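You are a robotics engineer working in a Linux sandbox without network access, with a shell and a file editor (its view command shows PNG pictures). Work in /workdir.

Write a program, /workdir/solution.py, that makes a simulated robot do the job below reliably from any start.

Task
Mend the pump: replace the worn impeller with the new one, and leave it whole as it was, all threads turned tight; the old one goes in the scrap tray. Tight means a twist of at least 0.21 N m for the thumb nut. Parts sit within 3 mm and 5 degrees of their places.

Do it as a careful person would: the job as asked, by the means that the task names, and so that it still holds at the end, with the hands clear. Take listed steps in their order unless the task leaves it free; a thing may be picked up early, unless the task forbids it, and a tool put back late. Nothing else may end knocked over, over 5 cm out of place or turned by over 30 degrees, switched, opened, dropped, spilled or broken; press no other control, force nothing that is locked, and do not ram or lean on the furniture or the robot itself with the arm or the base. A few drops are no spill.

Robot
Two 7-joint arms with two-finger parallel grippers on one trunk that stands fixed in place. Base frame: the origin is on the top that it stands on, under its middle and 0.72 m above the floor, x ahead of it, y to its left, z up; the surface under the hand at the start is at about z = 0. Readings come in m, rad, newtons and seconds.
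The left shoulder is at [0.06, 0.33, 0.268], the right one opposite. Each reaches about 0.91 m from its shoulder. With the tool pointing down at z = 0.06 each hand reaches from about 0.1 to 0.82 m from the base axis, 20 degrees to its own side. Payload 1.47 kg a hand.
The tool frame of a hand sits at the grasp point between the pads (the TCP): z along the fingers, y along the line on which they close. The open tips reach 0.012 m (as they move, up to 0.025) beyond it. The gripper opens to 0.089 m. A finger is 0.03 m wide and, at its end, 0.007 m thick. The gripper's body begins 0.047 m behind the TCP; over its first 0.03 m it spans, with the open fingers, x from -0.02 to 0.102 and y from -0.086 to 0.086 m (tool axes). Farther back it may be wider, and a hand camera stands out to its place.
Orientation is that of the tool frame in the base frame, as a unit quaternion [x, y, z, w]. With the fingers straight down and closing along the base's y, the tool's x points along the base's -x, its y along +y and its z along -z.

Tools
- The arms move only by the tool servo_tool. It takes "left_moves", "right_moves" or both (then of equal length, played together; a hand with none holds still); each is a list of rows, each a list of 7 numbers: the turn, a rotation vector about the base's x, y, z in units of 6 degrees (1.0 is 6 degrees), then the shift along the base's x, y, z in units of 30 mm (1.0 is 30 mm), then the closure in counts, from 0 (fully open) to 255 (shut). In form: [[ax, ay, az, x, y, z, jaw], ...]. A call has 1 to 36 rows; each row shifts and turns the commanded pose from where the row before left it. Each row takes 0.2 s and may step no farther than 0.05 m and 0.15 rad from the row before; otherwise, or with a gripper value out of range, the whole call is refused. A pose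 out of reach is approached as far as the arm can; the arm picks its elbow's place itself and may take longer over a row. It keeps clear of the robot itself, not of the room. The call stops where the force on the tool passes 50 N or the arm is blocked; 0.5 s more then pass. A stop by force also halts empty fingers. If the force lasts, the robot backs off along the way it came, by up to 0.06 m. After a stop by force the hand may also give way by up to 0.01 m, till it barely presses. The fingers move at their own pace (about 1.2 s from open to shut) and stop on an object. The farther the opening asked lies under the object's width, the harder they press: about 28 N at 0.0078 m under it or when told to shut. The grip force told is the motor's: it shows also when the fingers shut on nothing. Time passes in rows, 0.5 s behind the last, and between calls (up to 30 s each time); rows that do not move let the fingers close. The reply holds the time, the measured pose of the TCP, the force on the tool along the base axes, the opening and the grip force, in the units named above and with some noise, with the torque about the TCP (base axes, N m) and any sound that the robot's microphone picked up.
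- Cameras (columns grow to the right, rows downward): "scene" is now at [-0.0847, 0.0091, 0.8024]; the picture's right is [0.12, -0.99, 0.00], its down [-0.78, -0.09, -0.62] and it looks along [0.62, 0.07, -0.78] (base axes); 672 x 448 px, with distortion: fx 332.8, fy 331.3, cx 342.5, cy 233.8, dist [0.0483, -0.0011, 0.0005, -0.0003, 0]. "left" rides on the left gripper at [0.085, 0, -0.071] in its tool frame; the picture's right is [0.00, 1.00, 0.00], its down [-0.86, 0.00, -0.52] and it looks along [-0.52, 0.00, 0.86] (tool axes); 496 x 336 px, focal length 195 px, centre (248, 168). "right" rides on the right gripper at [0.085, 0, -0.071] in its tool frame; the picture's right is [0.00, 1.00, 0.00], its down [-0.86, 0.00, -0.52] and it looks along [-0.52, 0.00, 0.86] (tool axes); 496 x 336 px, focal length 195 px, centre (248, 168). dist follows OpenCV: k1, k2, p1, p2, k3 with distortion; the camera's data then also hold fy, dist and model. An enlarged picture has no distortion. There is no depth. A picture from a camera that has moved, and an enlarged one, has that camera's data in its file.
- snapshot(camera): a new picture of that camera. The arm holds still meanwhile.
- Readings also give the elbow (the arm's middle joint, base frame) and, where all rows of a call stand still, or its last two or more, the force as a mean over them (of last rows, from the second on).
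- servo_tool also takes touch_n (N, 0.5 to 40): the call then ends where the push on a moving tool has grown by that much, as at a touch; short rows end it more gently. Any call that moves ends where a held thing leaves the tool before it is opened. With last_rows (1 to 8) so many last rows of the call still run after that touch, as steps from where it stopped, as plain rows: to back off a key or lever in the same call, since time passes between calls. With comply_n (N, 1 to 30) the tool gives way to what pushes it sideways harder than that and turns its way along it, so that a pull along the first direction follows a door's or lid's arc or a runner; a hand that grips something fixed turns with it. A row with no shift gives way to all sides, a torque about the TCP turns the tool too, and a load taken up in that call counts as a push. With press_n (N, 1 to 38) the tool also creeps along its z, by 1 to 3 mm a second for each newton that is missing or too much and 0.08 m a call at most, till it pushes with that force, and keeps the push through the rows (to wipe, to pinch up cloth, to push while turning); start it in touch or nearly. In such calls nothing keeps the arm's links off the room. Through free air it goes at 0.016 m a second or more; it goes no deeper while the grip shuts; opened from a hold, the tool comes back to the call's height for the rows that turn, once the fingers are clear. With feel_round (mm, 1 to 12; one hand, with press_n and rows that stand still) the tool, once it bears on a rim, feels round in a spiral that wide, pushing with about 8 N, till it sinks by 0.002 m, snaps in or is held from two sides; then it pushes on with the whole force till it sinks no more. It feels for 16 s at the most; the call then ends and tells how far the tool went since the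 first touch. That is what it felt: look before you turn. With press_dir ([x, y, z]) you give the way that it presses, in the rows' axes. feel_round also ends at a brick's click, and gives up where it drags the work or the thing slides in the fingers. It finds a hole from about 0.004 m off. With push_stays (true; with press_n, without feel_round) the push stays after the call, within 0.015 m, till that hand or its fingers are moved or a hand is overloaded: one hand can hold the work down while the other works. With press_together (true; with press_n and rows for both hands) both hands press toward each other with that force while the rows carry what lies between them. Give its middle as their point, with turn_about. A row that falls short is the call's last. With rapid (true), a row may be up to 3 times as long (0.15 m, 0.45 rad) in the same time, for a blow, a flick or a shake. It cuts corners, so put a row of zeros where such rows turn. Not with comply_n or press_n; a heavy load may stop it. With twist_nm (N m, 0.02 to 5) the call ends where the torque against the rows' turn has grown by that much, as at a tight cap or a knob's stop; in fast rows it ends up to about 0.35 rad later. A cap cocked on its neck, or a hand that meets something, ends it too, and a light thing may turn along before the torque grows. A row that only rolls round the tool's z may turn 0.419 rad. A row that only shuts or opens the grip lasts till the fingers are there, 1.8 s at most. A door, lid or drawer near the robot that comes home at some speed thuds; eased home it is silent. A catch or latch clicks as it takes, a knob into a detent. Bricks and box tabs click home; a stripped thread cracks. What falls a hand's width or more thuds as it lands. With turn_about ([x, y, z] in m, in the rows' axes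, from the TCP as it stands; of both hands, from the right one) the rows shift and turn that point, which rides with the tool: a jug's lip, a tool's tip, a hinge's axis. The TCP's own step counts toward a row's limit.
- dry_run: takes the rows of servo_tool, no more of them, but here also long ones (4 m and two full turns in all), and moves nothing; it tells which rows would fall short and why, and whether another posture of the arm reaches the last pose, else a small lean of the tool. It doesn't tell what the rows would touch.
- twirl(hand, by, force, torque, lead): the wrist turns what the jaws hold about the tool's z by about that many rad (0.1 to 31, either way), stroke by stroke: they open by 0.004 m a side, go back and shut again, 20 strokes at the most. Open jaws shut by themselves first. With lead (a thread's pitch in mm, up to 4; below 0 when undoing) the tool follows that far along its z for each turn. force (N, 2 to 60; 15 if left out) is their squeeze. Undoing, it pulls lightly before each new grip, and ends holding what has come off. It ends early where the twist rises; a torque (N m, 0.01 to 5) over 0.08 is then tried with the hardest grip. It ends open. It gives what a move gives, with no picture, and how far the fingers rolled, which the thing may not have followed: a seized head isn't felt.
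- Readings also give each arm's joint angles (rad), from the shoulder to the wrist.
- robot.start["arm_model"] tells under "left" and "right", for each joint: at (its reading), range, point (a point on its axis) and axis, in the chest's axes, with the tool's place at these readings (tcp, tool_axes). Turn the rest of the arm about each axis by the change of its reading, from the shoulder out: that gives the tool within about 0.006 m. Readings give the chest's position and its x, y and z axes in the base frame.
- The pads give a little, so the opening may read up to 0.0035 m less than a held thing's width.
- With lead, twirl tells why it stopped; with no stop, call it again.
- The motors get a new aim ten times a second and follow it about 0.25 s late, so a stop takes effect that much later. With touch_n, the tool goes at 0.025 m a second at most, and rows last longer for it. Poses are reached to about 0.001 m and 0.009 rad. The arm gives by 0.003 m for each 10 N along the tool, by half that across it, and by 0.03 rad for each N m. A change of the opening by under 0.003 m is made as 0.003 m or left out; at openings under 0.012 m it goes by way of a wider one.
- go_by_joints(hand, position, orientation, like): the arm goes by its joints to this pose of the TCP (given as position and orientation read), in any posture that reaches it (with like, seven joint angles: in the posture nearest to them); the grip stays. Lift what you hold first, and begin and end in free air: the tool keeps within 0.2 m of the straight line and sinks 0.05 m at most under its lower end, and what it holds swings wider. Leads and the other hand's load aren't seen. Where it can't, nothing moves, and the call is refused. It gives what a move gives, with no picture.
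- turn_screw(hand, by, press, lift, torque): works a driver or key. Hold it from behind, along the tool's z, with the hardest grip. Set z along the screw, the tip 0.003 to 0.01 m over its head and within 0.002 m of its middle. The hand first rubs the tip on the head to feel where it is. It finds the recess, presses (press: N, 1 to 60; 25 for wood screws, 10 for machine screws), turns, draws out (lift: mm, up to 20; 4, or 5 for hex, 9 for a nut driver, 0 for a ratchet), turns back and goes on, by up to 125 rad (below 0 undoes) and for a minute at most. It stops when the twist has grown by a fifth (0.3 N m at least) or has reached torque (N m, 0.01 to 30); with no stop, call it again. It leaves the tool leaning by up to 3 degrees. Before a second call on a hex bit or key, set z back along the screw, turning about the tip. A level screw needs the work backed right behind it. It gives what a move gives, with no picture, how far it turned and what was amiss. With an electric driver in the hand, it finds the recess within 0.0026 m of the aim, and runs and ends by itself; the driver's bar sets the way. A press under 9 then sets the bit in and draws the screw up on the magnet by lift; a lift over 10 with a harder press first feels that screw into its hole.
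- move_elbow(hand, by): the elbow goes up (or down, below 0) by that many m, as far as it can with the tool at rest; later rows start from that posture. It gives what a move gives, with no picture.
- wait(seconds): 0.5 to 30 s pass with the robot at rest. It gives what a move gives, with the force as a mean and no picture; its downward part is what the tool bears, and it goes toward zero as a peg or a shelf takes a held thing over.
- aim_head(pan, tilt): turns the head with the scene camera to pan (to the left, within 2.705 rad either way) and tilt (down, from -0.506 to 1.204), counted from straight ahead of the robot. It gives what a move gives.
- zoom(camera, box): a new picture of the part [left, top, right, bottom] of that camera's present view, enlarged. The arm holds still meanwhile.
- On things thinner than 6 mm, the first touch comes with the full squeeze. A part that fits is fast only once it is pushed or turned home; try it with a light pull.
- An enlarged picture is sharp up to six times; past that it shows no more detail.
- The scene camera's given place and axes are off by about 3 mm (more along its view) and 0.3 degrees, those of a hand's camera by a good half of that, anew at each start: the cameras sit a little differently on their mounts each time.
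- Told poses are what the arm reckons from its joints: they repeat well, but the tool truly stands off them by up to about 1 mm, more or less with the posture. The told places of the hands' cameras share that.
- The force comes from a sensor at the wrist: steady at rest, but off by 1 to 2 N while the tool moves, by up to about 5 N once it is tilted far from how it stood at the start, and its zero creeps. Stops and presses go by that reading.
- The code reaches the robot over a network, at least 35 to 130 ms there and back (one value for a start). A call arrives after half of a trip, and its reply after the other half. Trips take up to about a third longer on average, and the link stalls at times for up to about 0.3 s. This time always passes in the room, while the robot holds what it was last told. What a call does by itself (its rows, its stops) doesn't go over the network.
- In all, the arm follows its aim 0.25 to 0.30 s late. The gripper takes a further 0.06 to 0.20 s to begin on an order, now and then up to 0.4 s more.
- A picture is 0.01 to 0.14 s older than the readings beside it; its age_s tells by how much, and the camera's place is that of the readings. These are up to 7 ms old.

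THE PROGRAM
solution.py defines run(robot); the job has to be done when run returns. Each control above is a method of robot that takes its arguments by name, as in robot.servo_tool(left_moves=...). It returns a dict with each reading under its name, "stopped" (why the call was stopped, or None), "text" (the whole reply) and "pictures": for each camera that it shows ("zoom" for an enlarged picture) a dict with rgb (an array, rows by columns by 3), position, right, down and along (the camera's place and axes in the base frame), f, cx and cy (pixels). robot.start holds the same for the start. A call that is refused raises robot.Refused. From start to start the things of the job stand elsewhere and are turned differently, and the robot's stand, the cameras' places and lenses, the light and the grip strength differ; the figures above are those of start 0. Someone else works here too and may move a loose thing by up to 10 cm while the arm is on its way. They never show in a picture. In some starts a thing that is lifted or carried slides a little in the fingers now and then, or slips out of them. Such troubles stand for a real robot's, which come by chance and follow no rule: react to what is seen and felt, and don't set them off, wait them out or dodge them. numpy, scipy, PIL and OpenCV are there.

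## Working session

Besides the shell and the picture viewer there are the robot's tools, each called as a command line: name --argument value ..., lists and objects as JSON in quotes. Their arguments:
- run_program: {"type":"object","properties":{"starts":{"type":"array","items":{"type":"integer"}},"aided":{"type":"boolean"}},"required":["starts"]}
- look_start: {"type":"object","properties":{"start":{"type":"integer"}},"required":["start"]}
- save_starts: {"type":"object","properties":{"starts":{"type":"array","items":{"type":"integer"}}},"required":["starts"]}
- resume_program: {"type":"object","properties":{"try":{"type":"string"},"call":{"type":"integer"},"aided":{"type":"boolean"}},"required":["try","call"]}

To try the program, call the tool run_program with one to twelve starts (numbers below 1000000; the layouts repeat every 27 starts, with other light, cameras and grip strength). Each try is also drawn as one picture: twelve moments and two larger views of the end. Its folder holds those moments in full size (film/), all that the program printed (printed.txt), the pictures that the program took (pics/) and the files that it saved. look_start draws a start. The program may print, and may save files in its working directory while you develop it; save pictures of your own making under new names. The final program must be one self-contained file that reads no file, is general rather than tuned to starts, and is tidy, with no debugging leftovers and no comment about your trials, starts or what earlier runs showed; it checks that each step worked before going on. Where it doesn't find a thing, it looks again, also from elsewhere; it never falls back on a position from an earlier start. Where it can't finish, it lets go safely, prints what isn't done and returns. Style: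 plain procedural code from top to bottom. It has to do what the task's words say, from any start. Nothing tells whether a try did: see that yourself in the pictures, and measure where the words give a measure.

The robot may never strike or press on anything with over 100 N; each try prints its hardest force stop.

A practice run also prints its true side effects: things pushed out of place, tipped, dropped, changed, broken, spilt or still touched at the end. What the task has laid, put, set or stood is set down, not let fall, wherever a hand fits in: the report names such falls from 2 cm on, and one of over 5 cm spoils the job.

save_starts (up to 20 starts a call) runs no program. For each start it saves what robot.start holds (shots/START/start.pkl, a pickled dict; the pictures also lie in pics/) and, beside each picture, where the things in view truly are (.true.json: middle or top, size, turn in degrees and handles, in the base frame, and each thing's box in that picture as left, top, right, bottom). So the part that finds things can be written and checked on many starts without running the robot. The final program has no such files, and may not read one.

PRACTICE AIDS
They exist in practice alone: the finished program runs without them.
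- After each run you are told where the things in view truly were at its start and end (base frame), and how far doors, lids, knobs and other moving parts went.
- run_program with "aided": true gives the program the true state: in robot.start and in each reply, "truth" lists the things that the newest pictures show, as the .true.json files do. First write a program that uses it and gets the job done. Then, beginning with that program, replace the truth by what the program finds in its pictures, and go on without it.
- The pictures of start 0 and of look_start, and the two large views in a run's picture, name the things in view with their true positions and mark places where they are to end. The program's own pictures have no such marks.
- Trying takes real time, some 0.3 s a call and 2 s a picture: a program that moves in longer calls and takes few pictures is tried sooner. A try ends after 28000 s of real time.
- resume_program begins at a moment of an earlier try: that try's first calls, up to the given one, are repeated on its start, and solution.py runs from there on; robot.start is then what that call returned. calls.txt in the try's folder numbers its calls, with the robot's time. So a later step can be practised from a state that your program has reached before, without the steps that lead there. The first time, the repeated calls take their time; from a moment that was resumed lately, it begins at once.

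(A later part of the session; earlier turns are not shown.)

```bash
cd /workdir; cat dev/p3_vision.py; 
```

```text
# ---------------------------------------------------------------- pictures

def view_of(picture):
    """A picture in Lab colours, with its camera."""
    rgb = np.asarray(picture["rgb"])
    return SimpleNamespace(
        at=np.array(picture["position"], float),
        axes=np.array([picture["right"], picture["down"], picture["along"]], float),
        size=rgb.shape[1::-1], f=np.array([picture["f"], picture.get("fy", picture["f"])]),
        centre=np.array([picture["cx"], picture["cy"]]), dist=np.array(picture.get("dist", np.zeros(5)), float),
        lab=cv2.cvtColor(rgb.astype(np.float32) / 255, cv2.COLOR_RGB2Lab), hidden=lambda points: points[:, 2] > 9)


def remounted(view, mount):
    """The view with its camera shifted along and turned about its own axes."""
    corrected = {"at": view.at + mount[:3] @ view.axes, "axes": Rot.from_rotvec(mount[3:]).as_matrix().T @ view.axes}
    return SimpleNamespace(**{**vars(view), **corrected})


def project(view, points):
    local = (points - view.at) @ view.axes.T
    flat = local[..., :2] / np.maximum(local[..., 2:], 1e-3)
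    square = np.minimum((flat ** 2).sum(-1, keepdims=True), 4.0)
    return view.centre + view.f * flat * (1 + view.dist[0] * square + view.dist[1] * square ** 2)


def back_project(view, pixel, height):
    """Where the ray through a pixel meets the level plane at `height`."""
    bent = flat = (np.asarray(pixel) - view.centre) / view.f
    for _ in range(5):
        flat = bent / (1 + view.dist[0] * (flat @ flat) + view.dist[1] * (flat @ flat) ** 2)
    ray = np.append(flat, 1.0) @ view.axes
    return view.at + ray * (height - view.at[2]) / min(ray[2], -1e-3)


def pixel_size(view, point):
    return max((point - view.at) @ view.axes[2], 0.02) / view.f[0]


def in_frame(view, pixels):
    return ((pixels >= 0) & (pixels <= np.array(view.size) - 1)).all(-1)


def sample(image, pixels):
    """Interpolated values of an image at a two-dimensional array of pixels."""
    pixels = np.clip(pixels, -1e4, 1e4).astype(np.float32)
    return cv2.remap(image, pixels[..., 0], pixels[..., 1], cv2.INTER_LINEAR, borderMode=cv2.BORDER_REPLICATE)


def behind_fingers(job, hand, eye):
    """A test for points that the hand hides from its own camera."""
    position, turn = tool_pose(job, hand)
    gap = job.now[hand + "_gripper_width"] / 2

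    def hidden(points):
        rays = points[:, None] + np.linspace(0.01, 0.8, 40)[:, None] * (eye - points)[:, None]
        x, y, z = np.moveaxis((rays - position) @ turn.as_matrix(), -1, 0)
        finger = (abs(x) < 0.017) & (z < TIP + 0.002) & (abs(y) > gap - 0.0015) \
            & (abs(y) < gap + 0.012 + 0.7 * (TIP - z))
        return (finger | ((z < -0.045) & (x < 0.04))).any(1)

    return hidden


def hand_view(job, hand, picture):
    view = remounted(view_of(picture), job.mount.get(hand, np.zeros(6)))
    view.hidden = behind_fingers(job, hand, view.at)
    return view


def snapshot(job, camera):
    picture = call(job, "snapshot", camera=camera)["pictures"][camera]
    return view_of(picture) if camera == "scene" else hand_view(job, camera, picture)


def close_up(job, hand, point, radius):
    """An enlarged view of what lies within `radius` of a point."""
    position, turn = tool_pose(job, hand)
    local = HAND_CAMERA.axes @ (turn.inv().apply(point - position) - HAND_CAMERA.at)
    size = np.array(HAND_CAMERA.size)
    middle = size / 2 + HAND_CAMERA.f * local[:2] / local[2]
    half = np.minimum(size / size[1] * max(HAND_CAMERA.f * radius / local[2], 30), size / 2)
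    middle = np.clip(middle, half, size - half)
    box = np.round(np.concatenate([middle - half, middle + half])).astype(int).tolist()
    return hand_view(job, hand, call(job, "zoom", camera=hand, box=box)["pictures"]["zoom"])


def is_red(lab):
    return (lab[..., 1] > 22) & (lab[..., 1] > 0.9 * lab[..., 2])


def is_yellow(lab):
    return (lab[..., 2] > 35) & (lab[..., 2] > 1.8 * lab[..., 1]) & (lab[..., 0] > 35)


def is_brown(lab):
    return (lab[..., 2] > 8) & (lab[..., 1] > 3) & (lab[..., 2] > 1.1 * lab[..., 1]) & (lab[..., 0] < 50) \
        & ~is_yellow(lab)


# ---------------------------------------------------------------- fitting a part's outline

def outline(kind, eye, count=48):
    """Points and tangents of the edges that show from `eye`, all in the part's own frame."""
    points, tangents = [], []
    for x, z, radius, shows in kind.rings:
        angles = np.linspace(0, 2 * np.pi, count if radius > 0.005 else count // 2, endpoint=False)
        outward = np.stack([np.cos(angles), np.sin(angles), 0 * angles], 1)
        ring = [x, 0, z] + radius * outward
        above = np.full(len(ring), eye[2] > z)
        near = (((eye - ring) * outward).sum(1) > 0) == above
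        past_knurl = apart(ring + (eye - ring) * COLLAR / (eye[2] + 1e-9)) > NUT.radius + 0.0007
        shown = {"top": above, "bottom": ~above, "near": near, "far": ~near, "collar": near & past_knurl,
                 "flanks": abs(outward[:, 1]) > 0.3, "outer": outward[:, 0] * np.sign(x) > -0.4}[shows]
        points.append(ring[shown])
        tangents.append(np.cross(UP, outward[shown]))
    return np.concatenate(points), np.concatenate(tangents)


def normals(view, points, tangents):
    """Pixels of edge points, and unit vectors across the edge there."""
    pixels = project(view, points)
    along = project(view, points + 1e-4 * tangents) - pixels
    along /= np.maximum(np.linalg.norm(along, axis=-1, keepdims=True), 1e-9)
    return pixels, along[..., ::-1] * [1, -1]


def edge_field(view, kind, blur):
    """Per pixel, the doubled angle of the colour gradient; its length is 1 on a clear edge."""
    image = cv2.GaussianBlur(view.lab * np.float32(kind.tint), (0, 0), blur)
    down, right = np.gradient(image, axis=(0, 1))
    xx, yy, xy = (right * right).sum(-1), (down * down).sum(-1), (right * down).sum(-1)
    faint = 4 * np.median(xx + yy) + ((3.0 if kind is NUT else 0.5) / blur) ** 2
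    return np.stack([xx - yy, 2 * xy], -1) / (xx + yy + faint)[..., None]


def outline_scores(view, field, kind, places, turn):
    """How well the picture's edges agree with the part at each of these places, up to 1."""
    points, tangents = outline(kind, turn.inv().apply(view.at - places.mean(0)), 32)
    points, tangents = turn.apply(points), turn.apply(tangents)
    if np.ptp(places, axis=0).max() < 0.04:
        shown = ~view.hidden(points + places.mean(0))
        points, tangents = (points[shown], tangents[shown]) if shown.sum() > 10 else (points, tangents)
    scores = []
    for first in range(0, len(places), 10000):
        pixels, across = normals(view, places[first:first + 10000, None] + points, tangents)
        doubled = np.stack([across[..., 0] ** 2 - across[..., 1] ** 2, 2 * across[..., 0] * across[..., 1]], -1)
        scores.append(((sample(field, pixels) * doubled).sum(-1) * in_frame(view, pixels)).mean(1))
    return np.concatenate(scores)


def best_match(view, kind, places, turns, step):
    """The score, place and turn of the best of these guesses, which lie `step` apart."""
    field = edge_field(view, kind, max(1.0, 0.55 * step / pixel_size(view, places.mean(0))))
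    scores = np.array([outline_scores(view, field, kind, places, turn) for turn in turns])
    k, i = np.unravel_index(scores.argmax(), scores.shape)
    return scores[k, i], places[i], turns[k]


def lattice(middle, span, step, axes=((1, 0, 0), (0, 1, 0))):
    offsets = np.arange(-span, span + step / 2, step)
    return middle + np.stack(np.meshgrid(offsets, offsets), -1).reshape(-1, 2) @ np.array(axes, float)


def find_edges(view, kind, at, turn, reach):
    """For each point of the outline, the edge that the picture has within `reach` of it."""
    metres = pixel_size(view, at)
    image = cv2.GaussianBlur(view.lab * np.float32(kind.tint), (0, 0), max(1.0, 0.00015 / metres))
    points, tangents = outline(kind, turn.inv().apply(view.at - at), 96)
    pixels, across = normals(view, at + turn.apply(points), turn.apply(tangents))
    shown = in_frame(view, pixels) & ~view.hidden(at + turn.apply(points))
    offsets = np.linspace(-1, 1, 41) * max(reach / metres, 2.0)
    probes = pixels[:, None] + offsets[:, None] * across[:, None]
    slope = np.linalg.norm(sample(image, probes + across[:, None]) - sample(image, probes - across[:, None]), axis=-1)
    peak = (slope * np.exp(-0.5 * (offsets / offsets[-1]) ** 2)).argmax(1)
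    strength = slope[np.arange(len(peak)), peak]
    crest = np.maximum(slope - 0.7 * strength[:, None], 0) * (abs(offsets - offsets[peak, None]) < 3.0) + 1e-9
    return SimpleNamespace(
        points=points, across=across, metres=metres, reach=reach, shown=shown,
        found=pixels + across * ((crest * offsets).sum(1) / crest.sum(1))[:, None],
        weight=strength ** 2 / (strength ** 2 + 1.5 ** 2) * (abs(peak - 20) < 20) * shown)


def misses(view, edges, at, turn):
    return ((project(view, at + turn.apply(edges.points)) - edges.found) * edges.across).sum(1) * edges.metres


def tempered(view, edges, at, turn):
    """The misses as residuals in which stray edges count for little."""
    scale = edges.reach / 3
    return edges.weight * np.arctan(misses(view, edges, at, turn) / scale) * scale / 0.001


def share_on_edges(view, edges, at, turn):
    hits = (abs(misses(view, edges, at, turn)) < max(0.0006, edges.metres)) & (edges.weight > 0.35)
    return hits.sum() / max(edges.shown.sum(), 30)


def fit_outline(views, kind, at, turn, freedom, mount_freedom=np.zeros(6)):
    """Draw the outline onto the edges in these views.

    `freedom` tells how far the part may shift along and turn about the base's axes,
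    `mount_freedom` the same for the camera and its own axes. The result has the part's place
    and turn, the camera's correction, and the share of the outline that lies on edges.
    """
    scale = np.concatenate([freedom, mount_freedom])
    free = np.flatnonzero(scale)

    def state(values):
        change = np.zeros(12)
        change[free] = values * scale[free]
        return at + change[:3], Rot.from_rotvec(change[3:6]) * turn, change[6:]

    def residuals(values):
        place, pose, mount = state(values)
        return np.concatenate([tempered(remounted(view, mount), found, place, pose)
                               for view, found in zip(views, edges)] + [values])

    values = np.zeros(len(free))
    for reach in (0.005, 0.004, 0.003) * mount_freedom.any().item() + (0.0022, 0.0015, 0.001, 0.0007):
        place, pose, mount = state(values)
        edges = [find_edges(remounted(view, mount), kind, place, pose, reach) for view in views]
        values = least_squares(residuals, values, max_nfev=12).x
    place, pose, mount = state(values)
    share = min(share_on_edges(remounted(view, mount), found, place, pose) for view, found in zip(views, edges))
    return SimpleNamespace(at=place, turn=pose, mount=mount, share=share)


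def fit_resting(view, kind, at, turn, span):
    """Find a part within `span` of `at`, at that height and turned about as given."""
    turnable = kind in (COVER, PUMP) or np.sin(tilt_of(turn)) > 0.5
    turns = [upright(yaw) * turn for yaw in np.radians(np.arange(-8, 9, 2) if turnable else np.zeros(1))]
    _, at, turn = best_match(view, kind, lattice(at, span, 0.0015), turns, 0.0015)
    return fit_outline([view], kind, at, turn, np.array([0.005, 0.005, 0, 0, 0, 0.05 * turnable]))


def fit_held(view, part, at, turn):
    """Find a part between the fingers, where it may have slid or turned; `turn` has its y across them."""
    eared = part.kind is COVER
    turns = [turn * upright(yaw) for yaw in np.radians(np.arange(-12, 13, 2) if eared else np.zeros(1))]
    forward, downward = turn.apply([[1, 0, 0], [0, 0, -1]])
    _, place, pose = best_match(view, part.kind, at + np.outer(np.arange(-10, 11) / 1000, forward), turns, 0.0015)
    fit = fit_outline([view], part.kind, place, pose, np.array([0.003, 0.003, 0, 0, 0, 0.05 * eared]))
    if abs((fit.at - at) @ forward) < 0.0012 and fit.share > 0.6:
        return fit
    slides = lattice(at + 0.004 * downward, 0.008, 0.001, [forward, downward])
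    _, place, pose = best_match(view, part.kind, slides, turns, 0.001)
    return fit_outline([view], part.kind, place, pose, np.array([0.003, 0.003, 0.003, 0, 0, 0.05 * eared]))
```

```bash
cd /workdir; cat dev/p4_find.py
```

```text
# ---------------------------------------------------------------- finding things

def likeliest(sights):
    return max(sights, key=lambda sight: sight[0], default=(0.0, None, None))


def red_patches(view, height):
    """Places, at this height, of the red patches that are about as big as a nut."""
    _, _, stats, middles = cv2.connectedComponentsWithStats(is_red(view.lab).astype(np.uint8))
    places = [back_project(view, middle, height) for middle in middles[1:]]
    return [place for place, area in zip(places, stats[1:, cv2.CC_STAT_AREA])
            if 0.013 < np.sqrt(area) * pixel_size(view, place) < 0.04 and apart(place) < 1.1]


def spot_pump(views):
    """Score, place and yaw of the likeliest pair of red nuts with the cover between them."""
    sights = []
    for view in views:
        for a, b in combinations(red_patches(view, NUT.seat + 0.012), 2):
            if abs(apart(a, b) - 2 * STUD_OFFSET) < 0.014:
                places = lattice((a + b) / 2 * [1, 1, 0] + COVER.seat * UP, 0.006, 0.002)
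                score, at, _ = best_match(view, PUMP, places, [upright(bearing(a - b))], 0.002)
                sights.append((score, at, bearing(a - b)))
    return likeliest(sights)


def bare_bench(view, cells):
    """The pixels that show bare bench, and its colour; most of these map cells are taken to be bare."""
    smooth = cv2.GaussianBlur(view.lab, (0, 0), 1.2)
    points = GRID[cells][::7]
    pixels = project(view, points)
    x, y = pixels[in_frame(view, pixels) & ~view.hidden(points)].astype(int).T
    if len(x) < 20:
        return np.zeros(smooth.shape[:2], bool), np.median(smooth, (0, 1))
    colour = np.median(smooth[y, x], 0)
    slope = np.sqrt((np.array(np.gradient(smooth, axis=(0, 1))) ** 2).sum((0, -1)))
    alike = (np.linalg.norm(smooth[..., 1:] - colour[1:], axis=-1) < 6) & (abs(smooth[..., 0] / colour[0] - 0.95) < 0.3)
    regions, _ = ndimage.label(ndimage.binary_opening(alike & (slope < 1.1), iterations=2))
    votes = np.bincount(regions[y, x], minlength=regions.max() + 1)
    votes[0] = 0
    return (votes > 0.08 * len(x))[regions], colour


def mapped(view, mask, height=0.0):
    """A mask of pixels, laid onto the map at this height."""
    pixels = project(view, GRID + height * UP)
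    return (sample(mask.astype(np.float32), pixels) > 0.5) & in_frame(view, pixels)


def on_map(image, points):
    cells = np.round((points[..., :2] - GRID[0, 0, :2]) / CELL).astype(int)
    cells = np.clip(cells, 0, np.array(image.shape) - 1)
    return image[cells[..., 0], cells[..., 1]]


def spot_tray(job, views):
    """Score, place and yaw of the likeliest yellow square with bench round it."""
    evidence = np.zeros(GRID.shape[:2])
    for view in views:
        yellow, bare = is_yellow(view.lab), bare_bench(view, job.bare)[0]
        evidence += mapped(view, yellow, TRAY_FLOOR) & mapped(view, yellow, TRAY_RIM - 0.003)
        evidence -= 9 * (mapped(view, bare) | mapped(view, bare, TRAY_RIM))
    evidence = np.sign(evidence)
    offsets = lattice(np.zeros(3), 0.14, CELL).reshape(57, 57, 3).transpose(1, 0, 2)
    best = (0.0, None, None)
    for yaw in np.radians(np.arange(0, 90, 6)):
        size = abs(offsets @ upright(yaw).as_matrix()).max(-1) - TRAY_WIDTH / 2
        inside, around = size < -0.002, (size > 0) & (size < 0.02)
        scores = cv2.filter2D(evidence, -1, inside / inside.sum() - 0.4 * around / around.sum())
        scores[apart(GRID, job.pump.at) > 0.5] = 0
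        cell = np.unravel_index(scores.argmax(), scores.shape)
        if scores[cell] > best[0]:
            best = (scores[cell], GRID[cell].copy(), yaw)
    return best


def coloured_like(view, part, bench):
    """The pixels that could belong to this part."""
    if part.colour == "red":
        return is_red(view.lab)
    if part.colour == "brown":
        return is_brown(view.lab)
    neutral = np.linalg.norm(view.lab[..., 1:] - bench[1:], axis=-1) < 18
    return neutral & (view.lab[..., 0] > bench[0] * (1.1 if part.colour == "white" else 0.7))


def share_of(view, mask, points):
    """For each row of points, the share of them that the mask covers."""
    chunks = np.array_split(project(view, points), 1 + len(points) // 10000)
    return np.concatenate([sample(mask.astype(np.float32), chunk).mean(1) for chunk in chunks])


def spot_part(job, views, part, around, span):
    """Score, place and yaw of the likeliest sight of a part that stands on the bench."""
    kind, sights = part.kind, []
    free = lattice(around * [1, 1, 0], span, 0.003)
    free = free[apart(free, job.pump.at) > 0.07]
    for place in part.not_at + [other.at for other in job.parts if other is not part and not other.lost]:
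        free = free[apart(free, place) > 0.02]
    circle = np.array([level(angle) for angle in np.arange(12) * np.pi / 6]) * min(kind.radius, 0.05)
    body = np.concatenate([0.7 * circle + 0.3 * kind.height * UP, 0.15 * circle + kind.height * UP])
    for view in views:
        places = free[in_frame(view, project(view, free))]
        if len(places) == 0:
            continue
        bare, bench = bare_bench(view, job.bare)
        coloured = share_of(view, coloured_like(view, part, bench), places[:, None] + body)
        alone = share_of(view, bare, places[:, None] + circle * (1.3 + 0.015 / kind.radius))
        looks = 0.3 * np.minimum(coloured / 0.6, 1) + 0.2 * np.minimum(alone / 0.4, 1) - 0.2
        likely = np.argsort(-looks)[:max((looks > 0.1).sum(), 1)]
        shape = PLATE if kind is COVER else kind
        field = edge_field(view, kind, max(0.8, 0.0016 / pixel_size(view, around)))
        scores = outline_scores(view, field, shape, places[likely], upright(0.0)) + looks[likely]
        at, turn = places[likely[scores.argmax()]], upright(0.0)
        if kind is COVER:
            turns = [upright(yaw) for yaw in np.radians(np.arange(0, 180, 3))]
            _, at, turn = best_match(view, COVER, lattice(at, 0.006, 0.002), turns, 0.003)
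        sights.append((scores.max(), at, yaw_of(turn)))
    return likeliest(sights)


def vantages(job, hand, around):
    """Take a hand, high over the bench, to one place after another from where it sees `around`."""
    offset = around - SHOULDER[hand]
    azimuth, radius = np.clip(bearing(offset), -1.6, 1.6), np.clip(apart(offset), 0.3, 0.52)
    for swing, farther, spin in ((-0.2, 0.0, -1.6), (0.2, 0.0, 1.6), (0.0, 0.08, 0.0), (0.0, -0.08, -2.5 * SIDE[hand])):
        take_hand(job, hand)
        vantage = pose_of(hand, [azimuth + swing, max(radius + farther, 0.3), LOOKOUT, spin, 0.0])
        poses = route(hand, present_stance(job, hand), vantage, LOOKOUT)
        if can_follow(job, hand, poses):
            job.jaw[hand] = 0.0
            follow(job, hand, poses)
            yield hand


def hands_for(job, place):
    """Both hands, first the one at work unless the place is far from it."""
    return sorted(SIDE, key=lambda hand: max(apart(place, SHOULDER[hand]), 0.6) - 0.05 * (hand == job.hand))


def look_around(job, around):
    """Views of a place, one after the other: from the hands high above it, and from the head."""
    for hand in hands_for(job, around):
        for _ in vantages(job, hand, around):
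            yield snapshot(job, hand)
        park(job, hand)
        call(job, "aim_head", pan=float(np.clip(bearing(around), -1.3, 1.3)),
             tilt=float(min(np.arctan2(0.8, apart(around) + 0.08), 1.2)))
        yield snapshot(job, "scene")


def search(job, name, spot, enough, around, views):
    """The place and yaw that `spot` finds in these views, or else in a new one."""
    for seen in chain([views], ([view] for view in look_around(job, around))):
        score, at, yaw = spot(seen)
        if score >= enough:
            return at, yaw
    raise Setback(f"the {name} is not to be seen")


def find_tray(job, views):
    at, job.tray.yaw = search(job, "scrap tray", lambda seen: spot_tray(job, seen), 0.55, job.pump.at, views)
    job.tray.at = at + TRAY_FLOOR * UP


def in_tray(job, at, margin=0.0):
    return abs(upright(job.tray.yaw).inv().apply(at - job.tray.at)[:2]).max() < TRAY_WIDTH / 2 - margin


def place_pump(job, pump):
    """Work out from the pump's place where each part sits on it."""
    job.pump = pump
    ear = STUD_OFFSET * level(pump.yaw)
    for part, offset in zip(job.parts, (ear, -ear, 0, 0, 0)):
        part.seat[:] = pump.at * [1, 1, 0] + offset + part.kind.seat * UP


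def survey(job):
    """Swing the arms out of the way, and find the pump, the bare bench, the tray and the new impeller."""
    pictures = job.robot.start["pictures"]
    views = [view_of(pictures["scene"])] + [hand_view(job, hand, pictures[hand]) for hand in SIDE]
    for hand in SIDE:
        park(job, hand)
    views.append(snapshot(job, "scene"))
    at, job.cover.yaw = search(job, "pump", spot_pump, 0.45, np.array([0.4, 0.0, 0.0]), views)
    place_pump(job, SimpleNamespace(at=at, yaw=job.cover.yaw))
    job.bare = abs(apart(GRID, at) - 0.17) < 0.07
    job.bare = np.any([mapped(view, bare_bench(view, job.bare)[0]) for view in views], axis=0)
    find_tray(job, views)
    job.new.at, _ = search(job, job.new.name, lambda seen: spot_part(job, seen, job.new, at, 0.4), 0.8, at, views)
    known = (apart(GRID, at) < 0.13) | (apart(GRID, job.tray.at) < 0.125) | (apart(GRID, job.new.at) < 0.07)
    job.headroom = CELL * ndimage.distance_transform_edt(ndimage.binary_closing(job.bare | known, iterations=3))


# ---------------------------------------------------------------- finding a part that fell or was moved

def waist_places(job, views, part, around):
    """Places near `around` where both views show the colour that the part's middle has."""
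    step = 0.002 if part.kind is NUT else 0.003
    places = lattice(around * [1, 1, 0], 0.08, step) + np.arange(0.005, 0.14, step)[:, None, None] * UP
    depth = np.ones(places.shape[:2])
    for view in views:
        def blurred(mask, size):
            return cv2.GaussianBlur(mask.astype(np.float32), (0, 0), size / pixel_size(view, around))

        bench = bare_bench(view, job.bare)[1]
        if part.kind is COVER:
            inlet = view.lab[..., 0] < 0.7 * bench[0]
            inside = 1.3 * (blurred(inlet, 0.004) - blurred(inlet, 0.018))
        else:
            inside = blurred(coloured_like(view, part, bench), 0.004)
        pixels = project(view, places)
        depth = np.minimum(depth, sample(inside, pixels) * in_frame(view, pixels))
    for other in job.parts:
        if other is not part and other.kind is part.kind and not other.lost:
            depth[np.linalg.norm(places - other.at - other.kind.waist * UP, axis=-1) < 1.6 * other.kind.radius] = 0
    places = places[depth > 0.55]
    return places[::1 + len(places) // 12000]


def fit_lying(job, views, part, around):
    """Find a part in two views, whichever way it lies. Gives None if nothing has its colour."""
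    waists = waist_places(job, views, part, around)
    if len(waists) == 0:
        return None
    shape, waist = (PLATE, COVER.height) if part.kind is COVER else (part.kind, part.kind.waist)
    fields = [edge_field(view, shape, max(1.0, 0.06 * part.kind.width / pixel_size(view, around))) for view in views]
    guesses = []
    for tilt in np.radians(np.arange(0, 181, 15) if part.kind is NUT else np.arange(0, 81, 10)):
        for yaw in np.linspace(0, 2 * np.pi, max(1, round(24 * np.sin(tilt))), endpoint=False):
            turn = Rot.from_euler("ZY", [yaw, tilt])
            places = waists - turn.apply(waist * UP)
            scores = np.array([outline_scores(view, field, shape, places, turn) for view, field in zip(views, fields)])
            guesses.append((scores.max(1).sum(), places[scores.sum(0).argmax()], turn))
    fits = []
    for _, at, turn in sorted(guesses, key=lambda guess: -guess[0])[:6]:
        fit = fit_outline(views, shape, at, turn, np.array([0.005, 0.005, 0.005, 0.1, 0.1, 0.1]),
                          np.array([0.001, 0.001, 0, 0, 0, 0]))
        if part.kind is COVER:
            turns = [fit.turn * upright(yaw) for yaw in np.radians(np.arange(0, 180, 2))]
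            fit.turn = best_match(remounted(views[0], fit.mount), COVER, fit.at[None], turns, 0.003)[2]
        fits.append(fit)
    return max(fits, key=lambda fit: fit.share)


def examine(job, part, around):
    """Look at a place from several sides; gives the part's place and turn if it lies there, else None."""
    views = []
    for hand in islice(chain(*[vantages(job, hand, around) for hand in hands_for(job, around)]), 4):
        view = close_up(job, hand, around * [1, 1, 0] + 0.04 * UP, part.kind.radius + 0.07)
        for other in views:
            fit = fit_lying(job, [other, view], part, around)
            if fit and fit.share > 0.55:
                return fit
        views.append(view)
    return None


def stray_nuts(job, view, nut):
    """Places of red patches on the bench, other than the other nut, the nearest first."""
    known = [other.at + NUT.waist * UP for other in job.nuts if other is not nut and not other.lost]
    bare = ndimage.binary_dilation(job.bare | (job.headroom > 0), iterations=8)
    places = [place for place in red_patches(view, NUT.waist) if on_map(bare, place)
              and all(apart(back_project(view, project(view, place), at[2]), at) > 0.02 for at in known)]
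    return sorted(places, key=lambda place: apart(place, nut.at))


def locate(job, part):
    """The place and turn of a part that is not where it was."""
    examined = []
    for view in look_around(job, part.at):
        if part.kind is not NUT:
            score, at, yaw = spot_part(job, [view], part, part.at, 0.3)
            if score >= 0.8:
                return SimpleNamespace(at=at, turn=upright(yaw))
        for place in stray_nuts(job, view, part) if part.kind is NUT else [part.at]:
            if all(apart(place, other) > 0.04 for other in examined):
                examined.append(place)
                fit = examine(job, part, place)
                if fit:
                    return fit
    raise Setback(f"the {part.name} is not to be seen")
```

```bash
cd /workdir; cat dev/p5_plan.py
```

```text
# ---------------------------------------------------------------- choosing a hand, a grip and a place

def grip_for(kind, lean, heading=0.0):
    """The tool's pose in the frame of the upright part that it holds."""
    turn = attitude(heading, lean)
    return (kind.tips + HALF_FINGER * abs(np.sin(lean))) * UP - TIP * turn.apply(UP), turn


def holding(grip, foot, yaw):
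    """The tool's pose when the part stands at `foot`."""
    return foot + upright(yaw).apply(grip[0]), upright(yaw) * grip[1]


def held_at(job, hand, part):
    """The place and turn of the part in the hand."""
    position, turn = tool_pose(job, hand)
    own = turn * part.grip[1].inv()
    return position - own.apply(part.grip[0]), own


def obstacles(job, part, foot):
    """Upright cylinders (x, y, radius, top) that a hand must keep clear of with the part at `foot`."""
    things = [(shoulder, 0.065, 0.34) for shoulder in SHOULDER.values()] + [(POLE, 0.06, 1.0)]
    astray = apart(foot, part.seat) > 0.005
    if astray:
        things += [(job.pump.at, 0.053, COVER.seat), (job.pump.at, 0.09, 0.008)]
        things += [(nut.seat, radius, top) for nut in job.nuts for radius, top in ((0.018, COVER.seat), (0.003, STUD_TOP))]
    for other in job.parts:
        if other is not part and not other.lost and (astray or not other.seated):
            radius = 0.053 if other.kind is COVER and other.seated else other.kind.radius
            things += [(other.at, radius, other.at[2] + other.kind.tips - 0.005),
                       (other.at, other.kind.width / 2, other.at[2] + other.kind.height)]
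    if in_tray(job, foot, -0.02):
        rim = [level(angle) / abs(level(angle)).max() for angle in np.arange(96) * np.pi / 48]
        things += [(job.tray.at + point, 0.003, TRAY_RIM) for point in upright(job.tray.yaw).apply(rim) * 0.073]
    else:
        things.append((job.tray.at, 0.09, TRAY_RIM))
    return np.array([[*at[:2], radius, top] for at, radius, top in things])


def efforts(job, hand, part, grip, foot, yaws):
    """How awkward it is to hold the part at `foot` at each yaw; 0 is easy, over 15 not worth a try."""
    turned = Rot.from_rotvec(np.outer(yaws, UP))
    positions, axes = foot + turned.apply(grip[0]), (turned * grip[1]).as_matrix()
    balls = positions[:, None] + (axes @ HAND_SHAPE[:, :3].T).transpose(0, 2, 1)

    wrists = balls[:, -1] - SHOULDER[hand]
    reach = np.hypot(apart(wrists) - 0.076, wrists[:, 2])
    effort = np.maximum(0.24 - reach, reach - 0.56).clip(0) / 0.03 + 20 * ((reach < 0.14) | (reach > 0.645))

    headings = yaws + heading_and_lean(grip[1])[0]
    spins = abs(wrap(headings - bearing(foot - SHOULDER[hand]) - SIDE[hand] * SPIN_MIDDLE))
    effort += 0.1 * spins + (spins - 2.0).clip(0) * 2 + 20 * (spins > SPIN_LIMIT)
    for place, heading in job.snags:
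        effort += 5 * (apart(place, foot) < 0.04) * np.exp(-(wrap(headings - heading) / 0.5) ** 2)

    things = obstacles(job, part, foot)
    gaps = np.hypot((apart(balls[:, :, None], things) - things[:, 2]).clip(0),
                    (balls[:, :, None, 2] - things[:, 3]).clip(0)).min(-1) - HAND_SHAPE[:, 3]
    effort += ((0.025 - gaps).clip(0) / 0.01).sum(1) + 10 * (gaps < -0.003).any(1)
    return effort + ((HAND_SHAPE[:, 3] + 0.02 - on_map(job.headroom, balls)).clip(0) / 0.1).sum(1)


def yaws_for(job, hand, part, foot):
    """The ways round that the part may be put at `foot`. One that is still to be turned over goes crosswise."""
    if part.lost:
        return bearing(foot - SHOULDER[hand]) + np.array([-1.9, -1.6, -1.3, 1.3, 1.6, 1.9])
    if part.kind is COVER:
        return (job.pump.yaw if foot is part.seat else part.yaw) + np.array([0, np.pi])
    return HEADINGS


def way_to(job, hand, part, grip, foot, first=()):
    """The easiest yaw at which the hand can bring the part to `foot` after the poses `first`, or None."""
    yaws = yaws_for(job, hand, part, foot)
    start = stance_of(hand, first[-1], SIDE[hand] * SPIN_MIDDLE) if first else present_stance(job, hand)
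    turning = abs(wrap(yaws + heading_and_lean(grip[1])[0] - start[0] - start[3]))
    effort = efforts(job, hand, part, grip, foot, yaws) + turning * (1.5 if part.kind is COVER else 0.3)
    for k in np.argsort(effort)[:12]:
        onward = route(hand, start, holding(grip, foot, yaws[k]), travel_height(job, part))
        if effort[k] < 15 and can_follow(job, hand, [*first, *onward]):
            return yaws[k]
    return None


def way_down(job, hand, grasp):
    """Poses that lead the open hand over a grasp and down to it."""
    return route(hand, present_stance(job, hand), raised(grasp, HOVER), travel_height(job)) + [grasp]


def by_hand(job, options):
    """The options (cost, hand, ...) in order of cost, hand by hand; each hand is made ready in its turn."""
    options = sorted(options, key=lambda option: option[0])
    for hand in dict.fromkeys(option[1] for option in options):
        take_hand(job, hand)
        yield from [option[1:] for option in options if option[1] == hand][:40]


def choose_grasp(job, part, goal):
    """A hand, grip and yaw to take the part with and, if there is a goal, to bring it there; or None."""
    straight = goal is part.seat or (part.seated and part.kind is not IMPELLER)
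    options, dead_ends = [], set()
    for hand, lean in product(SIDE, (0.0,) if straight else part.kind.leans):
        grip = grip_for(part.kind, lean)
        headings = yaws_for(job, hand, part, part.at.copy())
        effort = efforts(job, hand, part, grip, part.at, headings) + 3 * abs(lean) + 2 * (hand != job.hand)
        if goal is not None:
            effort += efforts(job, hand, part, grip, goal, yaws_for(job, hand, part, goal)).min()
        options += [(cost, hand, lean, heading) for cost, heading in zip(effort, headings) if cost < 17]
    for hand, lean, heading in by_hand(job, options):
        yaw = part.yaw if part.kind is COVER else heading
        grip = grip_for(part.kind, lean, heading - yaw)
        poses = way_down(job, hand, holding(grip, part.at, yaw))
        if (hand, lean) not in dead_ends and can_follow(job, hand, poses):
            if goal is None or way_to(job, hand, part, grip, goal, poses) is not None:
                return hand, grip, yaw
            dead_ends.add((hand, lean))
    return None


def free_spots(job, hand, part):
    """Places on the bare bench for the part in this hand, the handiest first."""
    spots = GRID[::3, ::3].reshape(-1, 3)
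    spots = spots[(apart(spots, job.pump.at) < 0.4) & (apart(spots, job.tray.at) > 0.1)]
    room = np.minimum(on_map(CELL * ndimage.distance_transform_edt(job.bare), spots), on_map(job.headroom, spots))
    things = np.vstack([obstacles(job, part, np.zeros(3))] + [[*at[:2], 0.03, 0] for at, _ in job.snags])
    room = np.minimum(room, (apart(spots[:, None], things) - things[:, 2]).min(1)) - part.kind.radius
    goal = job.tray.at if part is job.worn else part.seat
    cost = apart(spots, part.seat) + 3 * ((0.12 if part.lost else 0.05) - room).clip(0) + 10 * (room < 0.015)
    cost += sum(2 * (0.3 - apart(spots, column)).clip(0) for column in (POLE, *SHOULDER.values()))

    def effort_at_goal(user):
        return 2 * (user != hand) + min(efforts(job, user, part, grip_for(part.kind, lean), goal, HEADINGS).min()
                                        + 3 * abs(lean) for lean in (part.kind.leans if part is job.worn else (0.0,)))

    for user in {hand, min(SIDE, key=effort_at_goal)}:
        cost += 3 * (abs(apart(spots, SHOULDER[user]) - 0.46) - (0.06 if part.lost else 0.13)).clip(0)
    chosen = []
    for k in np.argsort(cost):
        if cost[k] < 10 and len(chosen) < 8 and all(apart(spots[k], spot) > 0.05 for spot in chosen):
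            chosen.append(spots[k])
    return chosen


def waist_height(kind, tilt):
    """How high a part's waist is as it stands upright, lies on its side or stands on its head."""
    return np.interp(tilt, [0, np.pi / 2, np.pi], [kind.waist, kind.radius, kind.height - kind.waist])


def righting_grips(kind, tilt):
    """Ways to take a part that lies at this tilt and to set it down, upright if one move will do it.

    Each way has a cost, the camera's side (0: the one that the part's top points to, pi: the other),
    the grip about the waist, the grip about the spot under it once it is set down, and the tilt then.
    """
    def over_corner(lean, ahead, depth):
        return HALF_FINGER * abs(np.sin(lean)) + ahead * np.sin(lean) + depth * np.cos(lean)

    ends = (0.0, np.pi / 2, np.pi) if kind is NUT else (0.0,)
    for side, end, put_lean, ahead in product((0.0, np.pi), ends, (-0.5, -0.26, 0.0, 0.26, 0.52, 0.75, 1.07),
                                              (0.0, -0.006, 0.006, -0.011, 0.011)):
        take_lean = put_lean - np.cos(side) * (tilt - end)
        if -0.56 < take_lean < 1.12:
            lean, room = (take_lean, waist_height(kind, tilt)) if kind is NUT else (put_lean, kind.waist)
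            depth = min(0.012, (room - kind.tips - over_corner(lean, ahead, 0.0)) / np.cos(lean))
            height = max(waist_height(kind, end), over_corner(put_lean, ahead, depth))
            fall = height - waist_height(kind, end)
            if depth > 0.002 and fall < 0.009:
                take, put, pinch = attitude(0.0, take_lean), attitude(0.0, put_lean), [ahead, 0, TIP - depth]
                cost = 9 * end + 2 * (abs(take_lean) + abs(put_lean)) + 100 * abs(ahead) + 400 * (fall - depth)
                yield cost, side, (-take.apply(pinch), take), (height * UP - put.apply(pinch), put), end


def choose_righting(job, part, lying):
    """A hand, a heading, two grips and the final tilt for setting down a part that lies as `lying`."""
    tilt, top = tilt_of(lying.turn), bearing(lying.turn.apply(UP))
    waist = lying.at + lying.turn.apply(part.kind.waist * UP)
    options = []
    for hand, (cost, side, take, put, end) in product(SIDE, righting_grips(part.kind, tilt)):
        headings = HEADINGS if np.sin(tilt) < 0.01 else np.array([top + side])
        effort = efforts(job, hand, part, take, waist, headings)
        options += [(cost + own + 2 * (hand != job.hand), hand, heading, take, put, end)
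                    for own, heading in zip(effort, headings) if own < 22]
    for hand, heading, take, put, end in by_hand(job, options):
        if can_follow(job, hand, way_down(job, hand, holding(take, waist, heading))):
            return hand, heading, take, put, end
    raise Setback(f"neither hand can get at the {part.name}")
```

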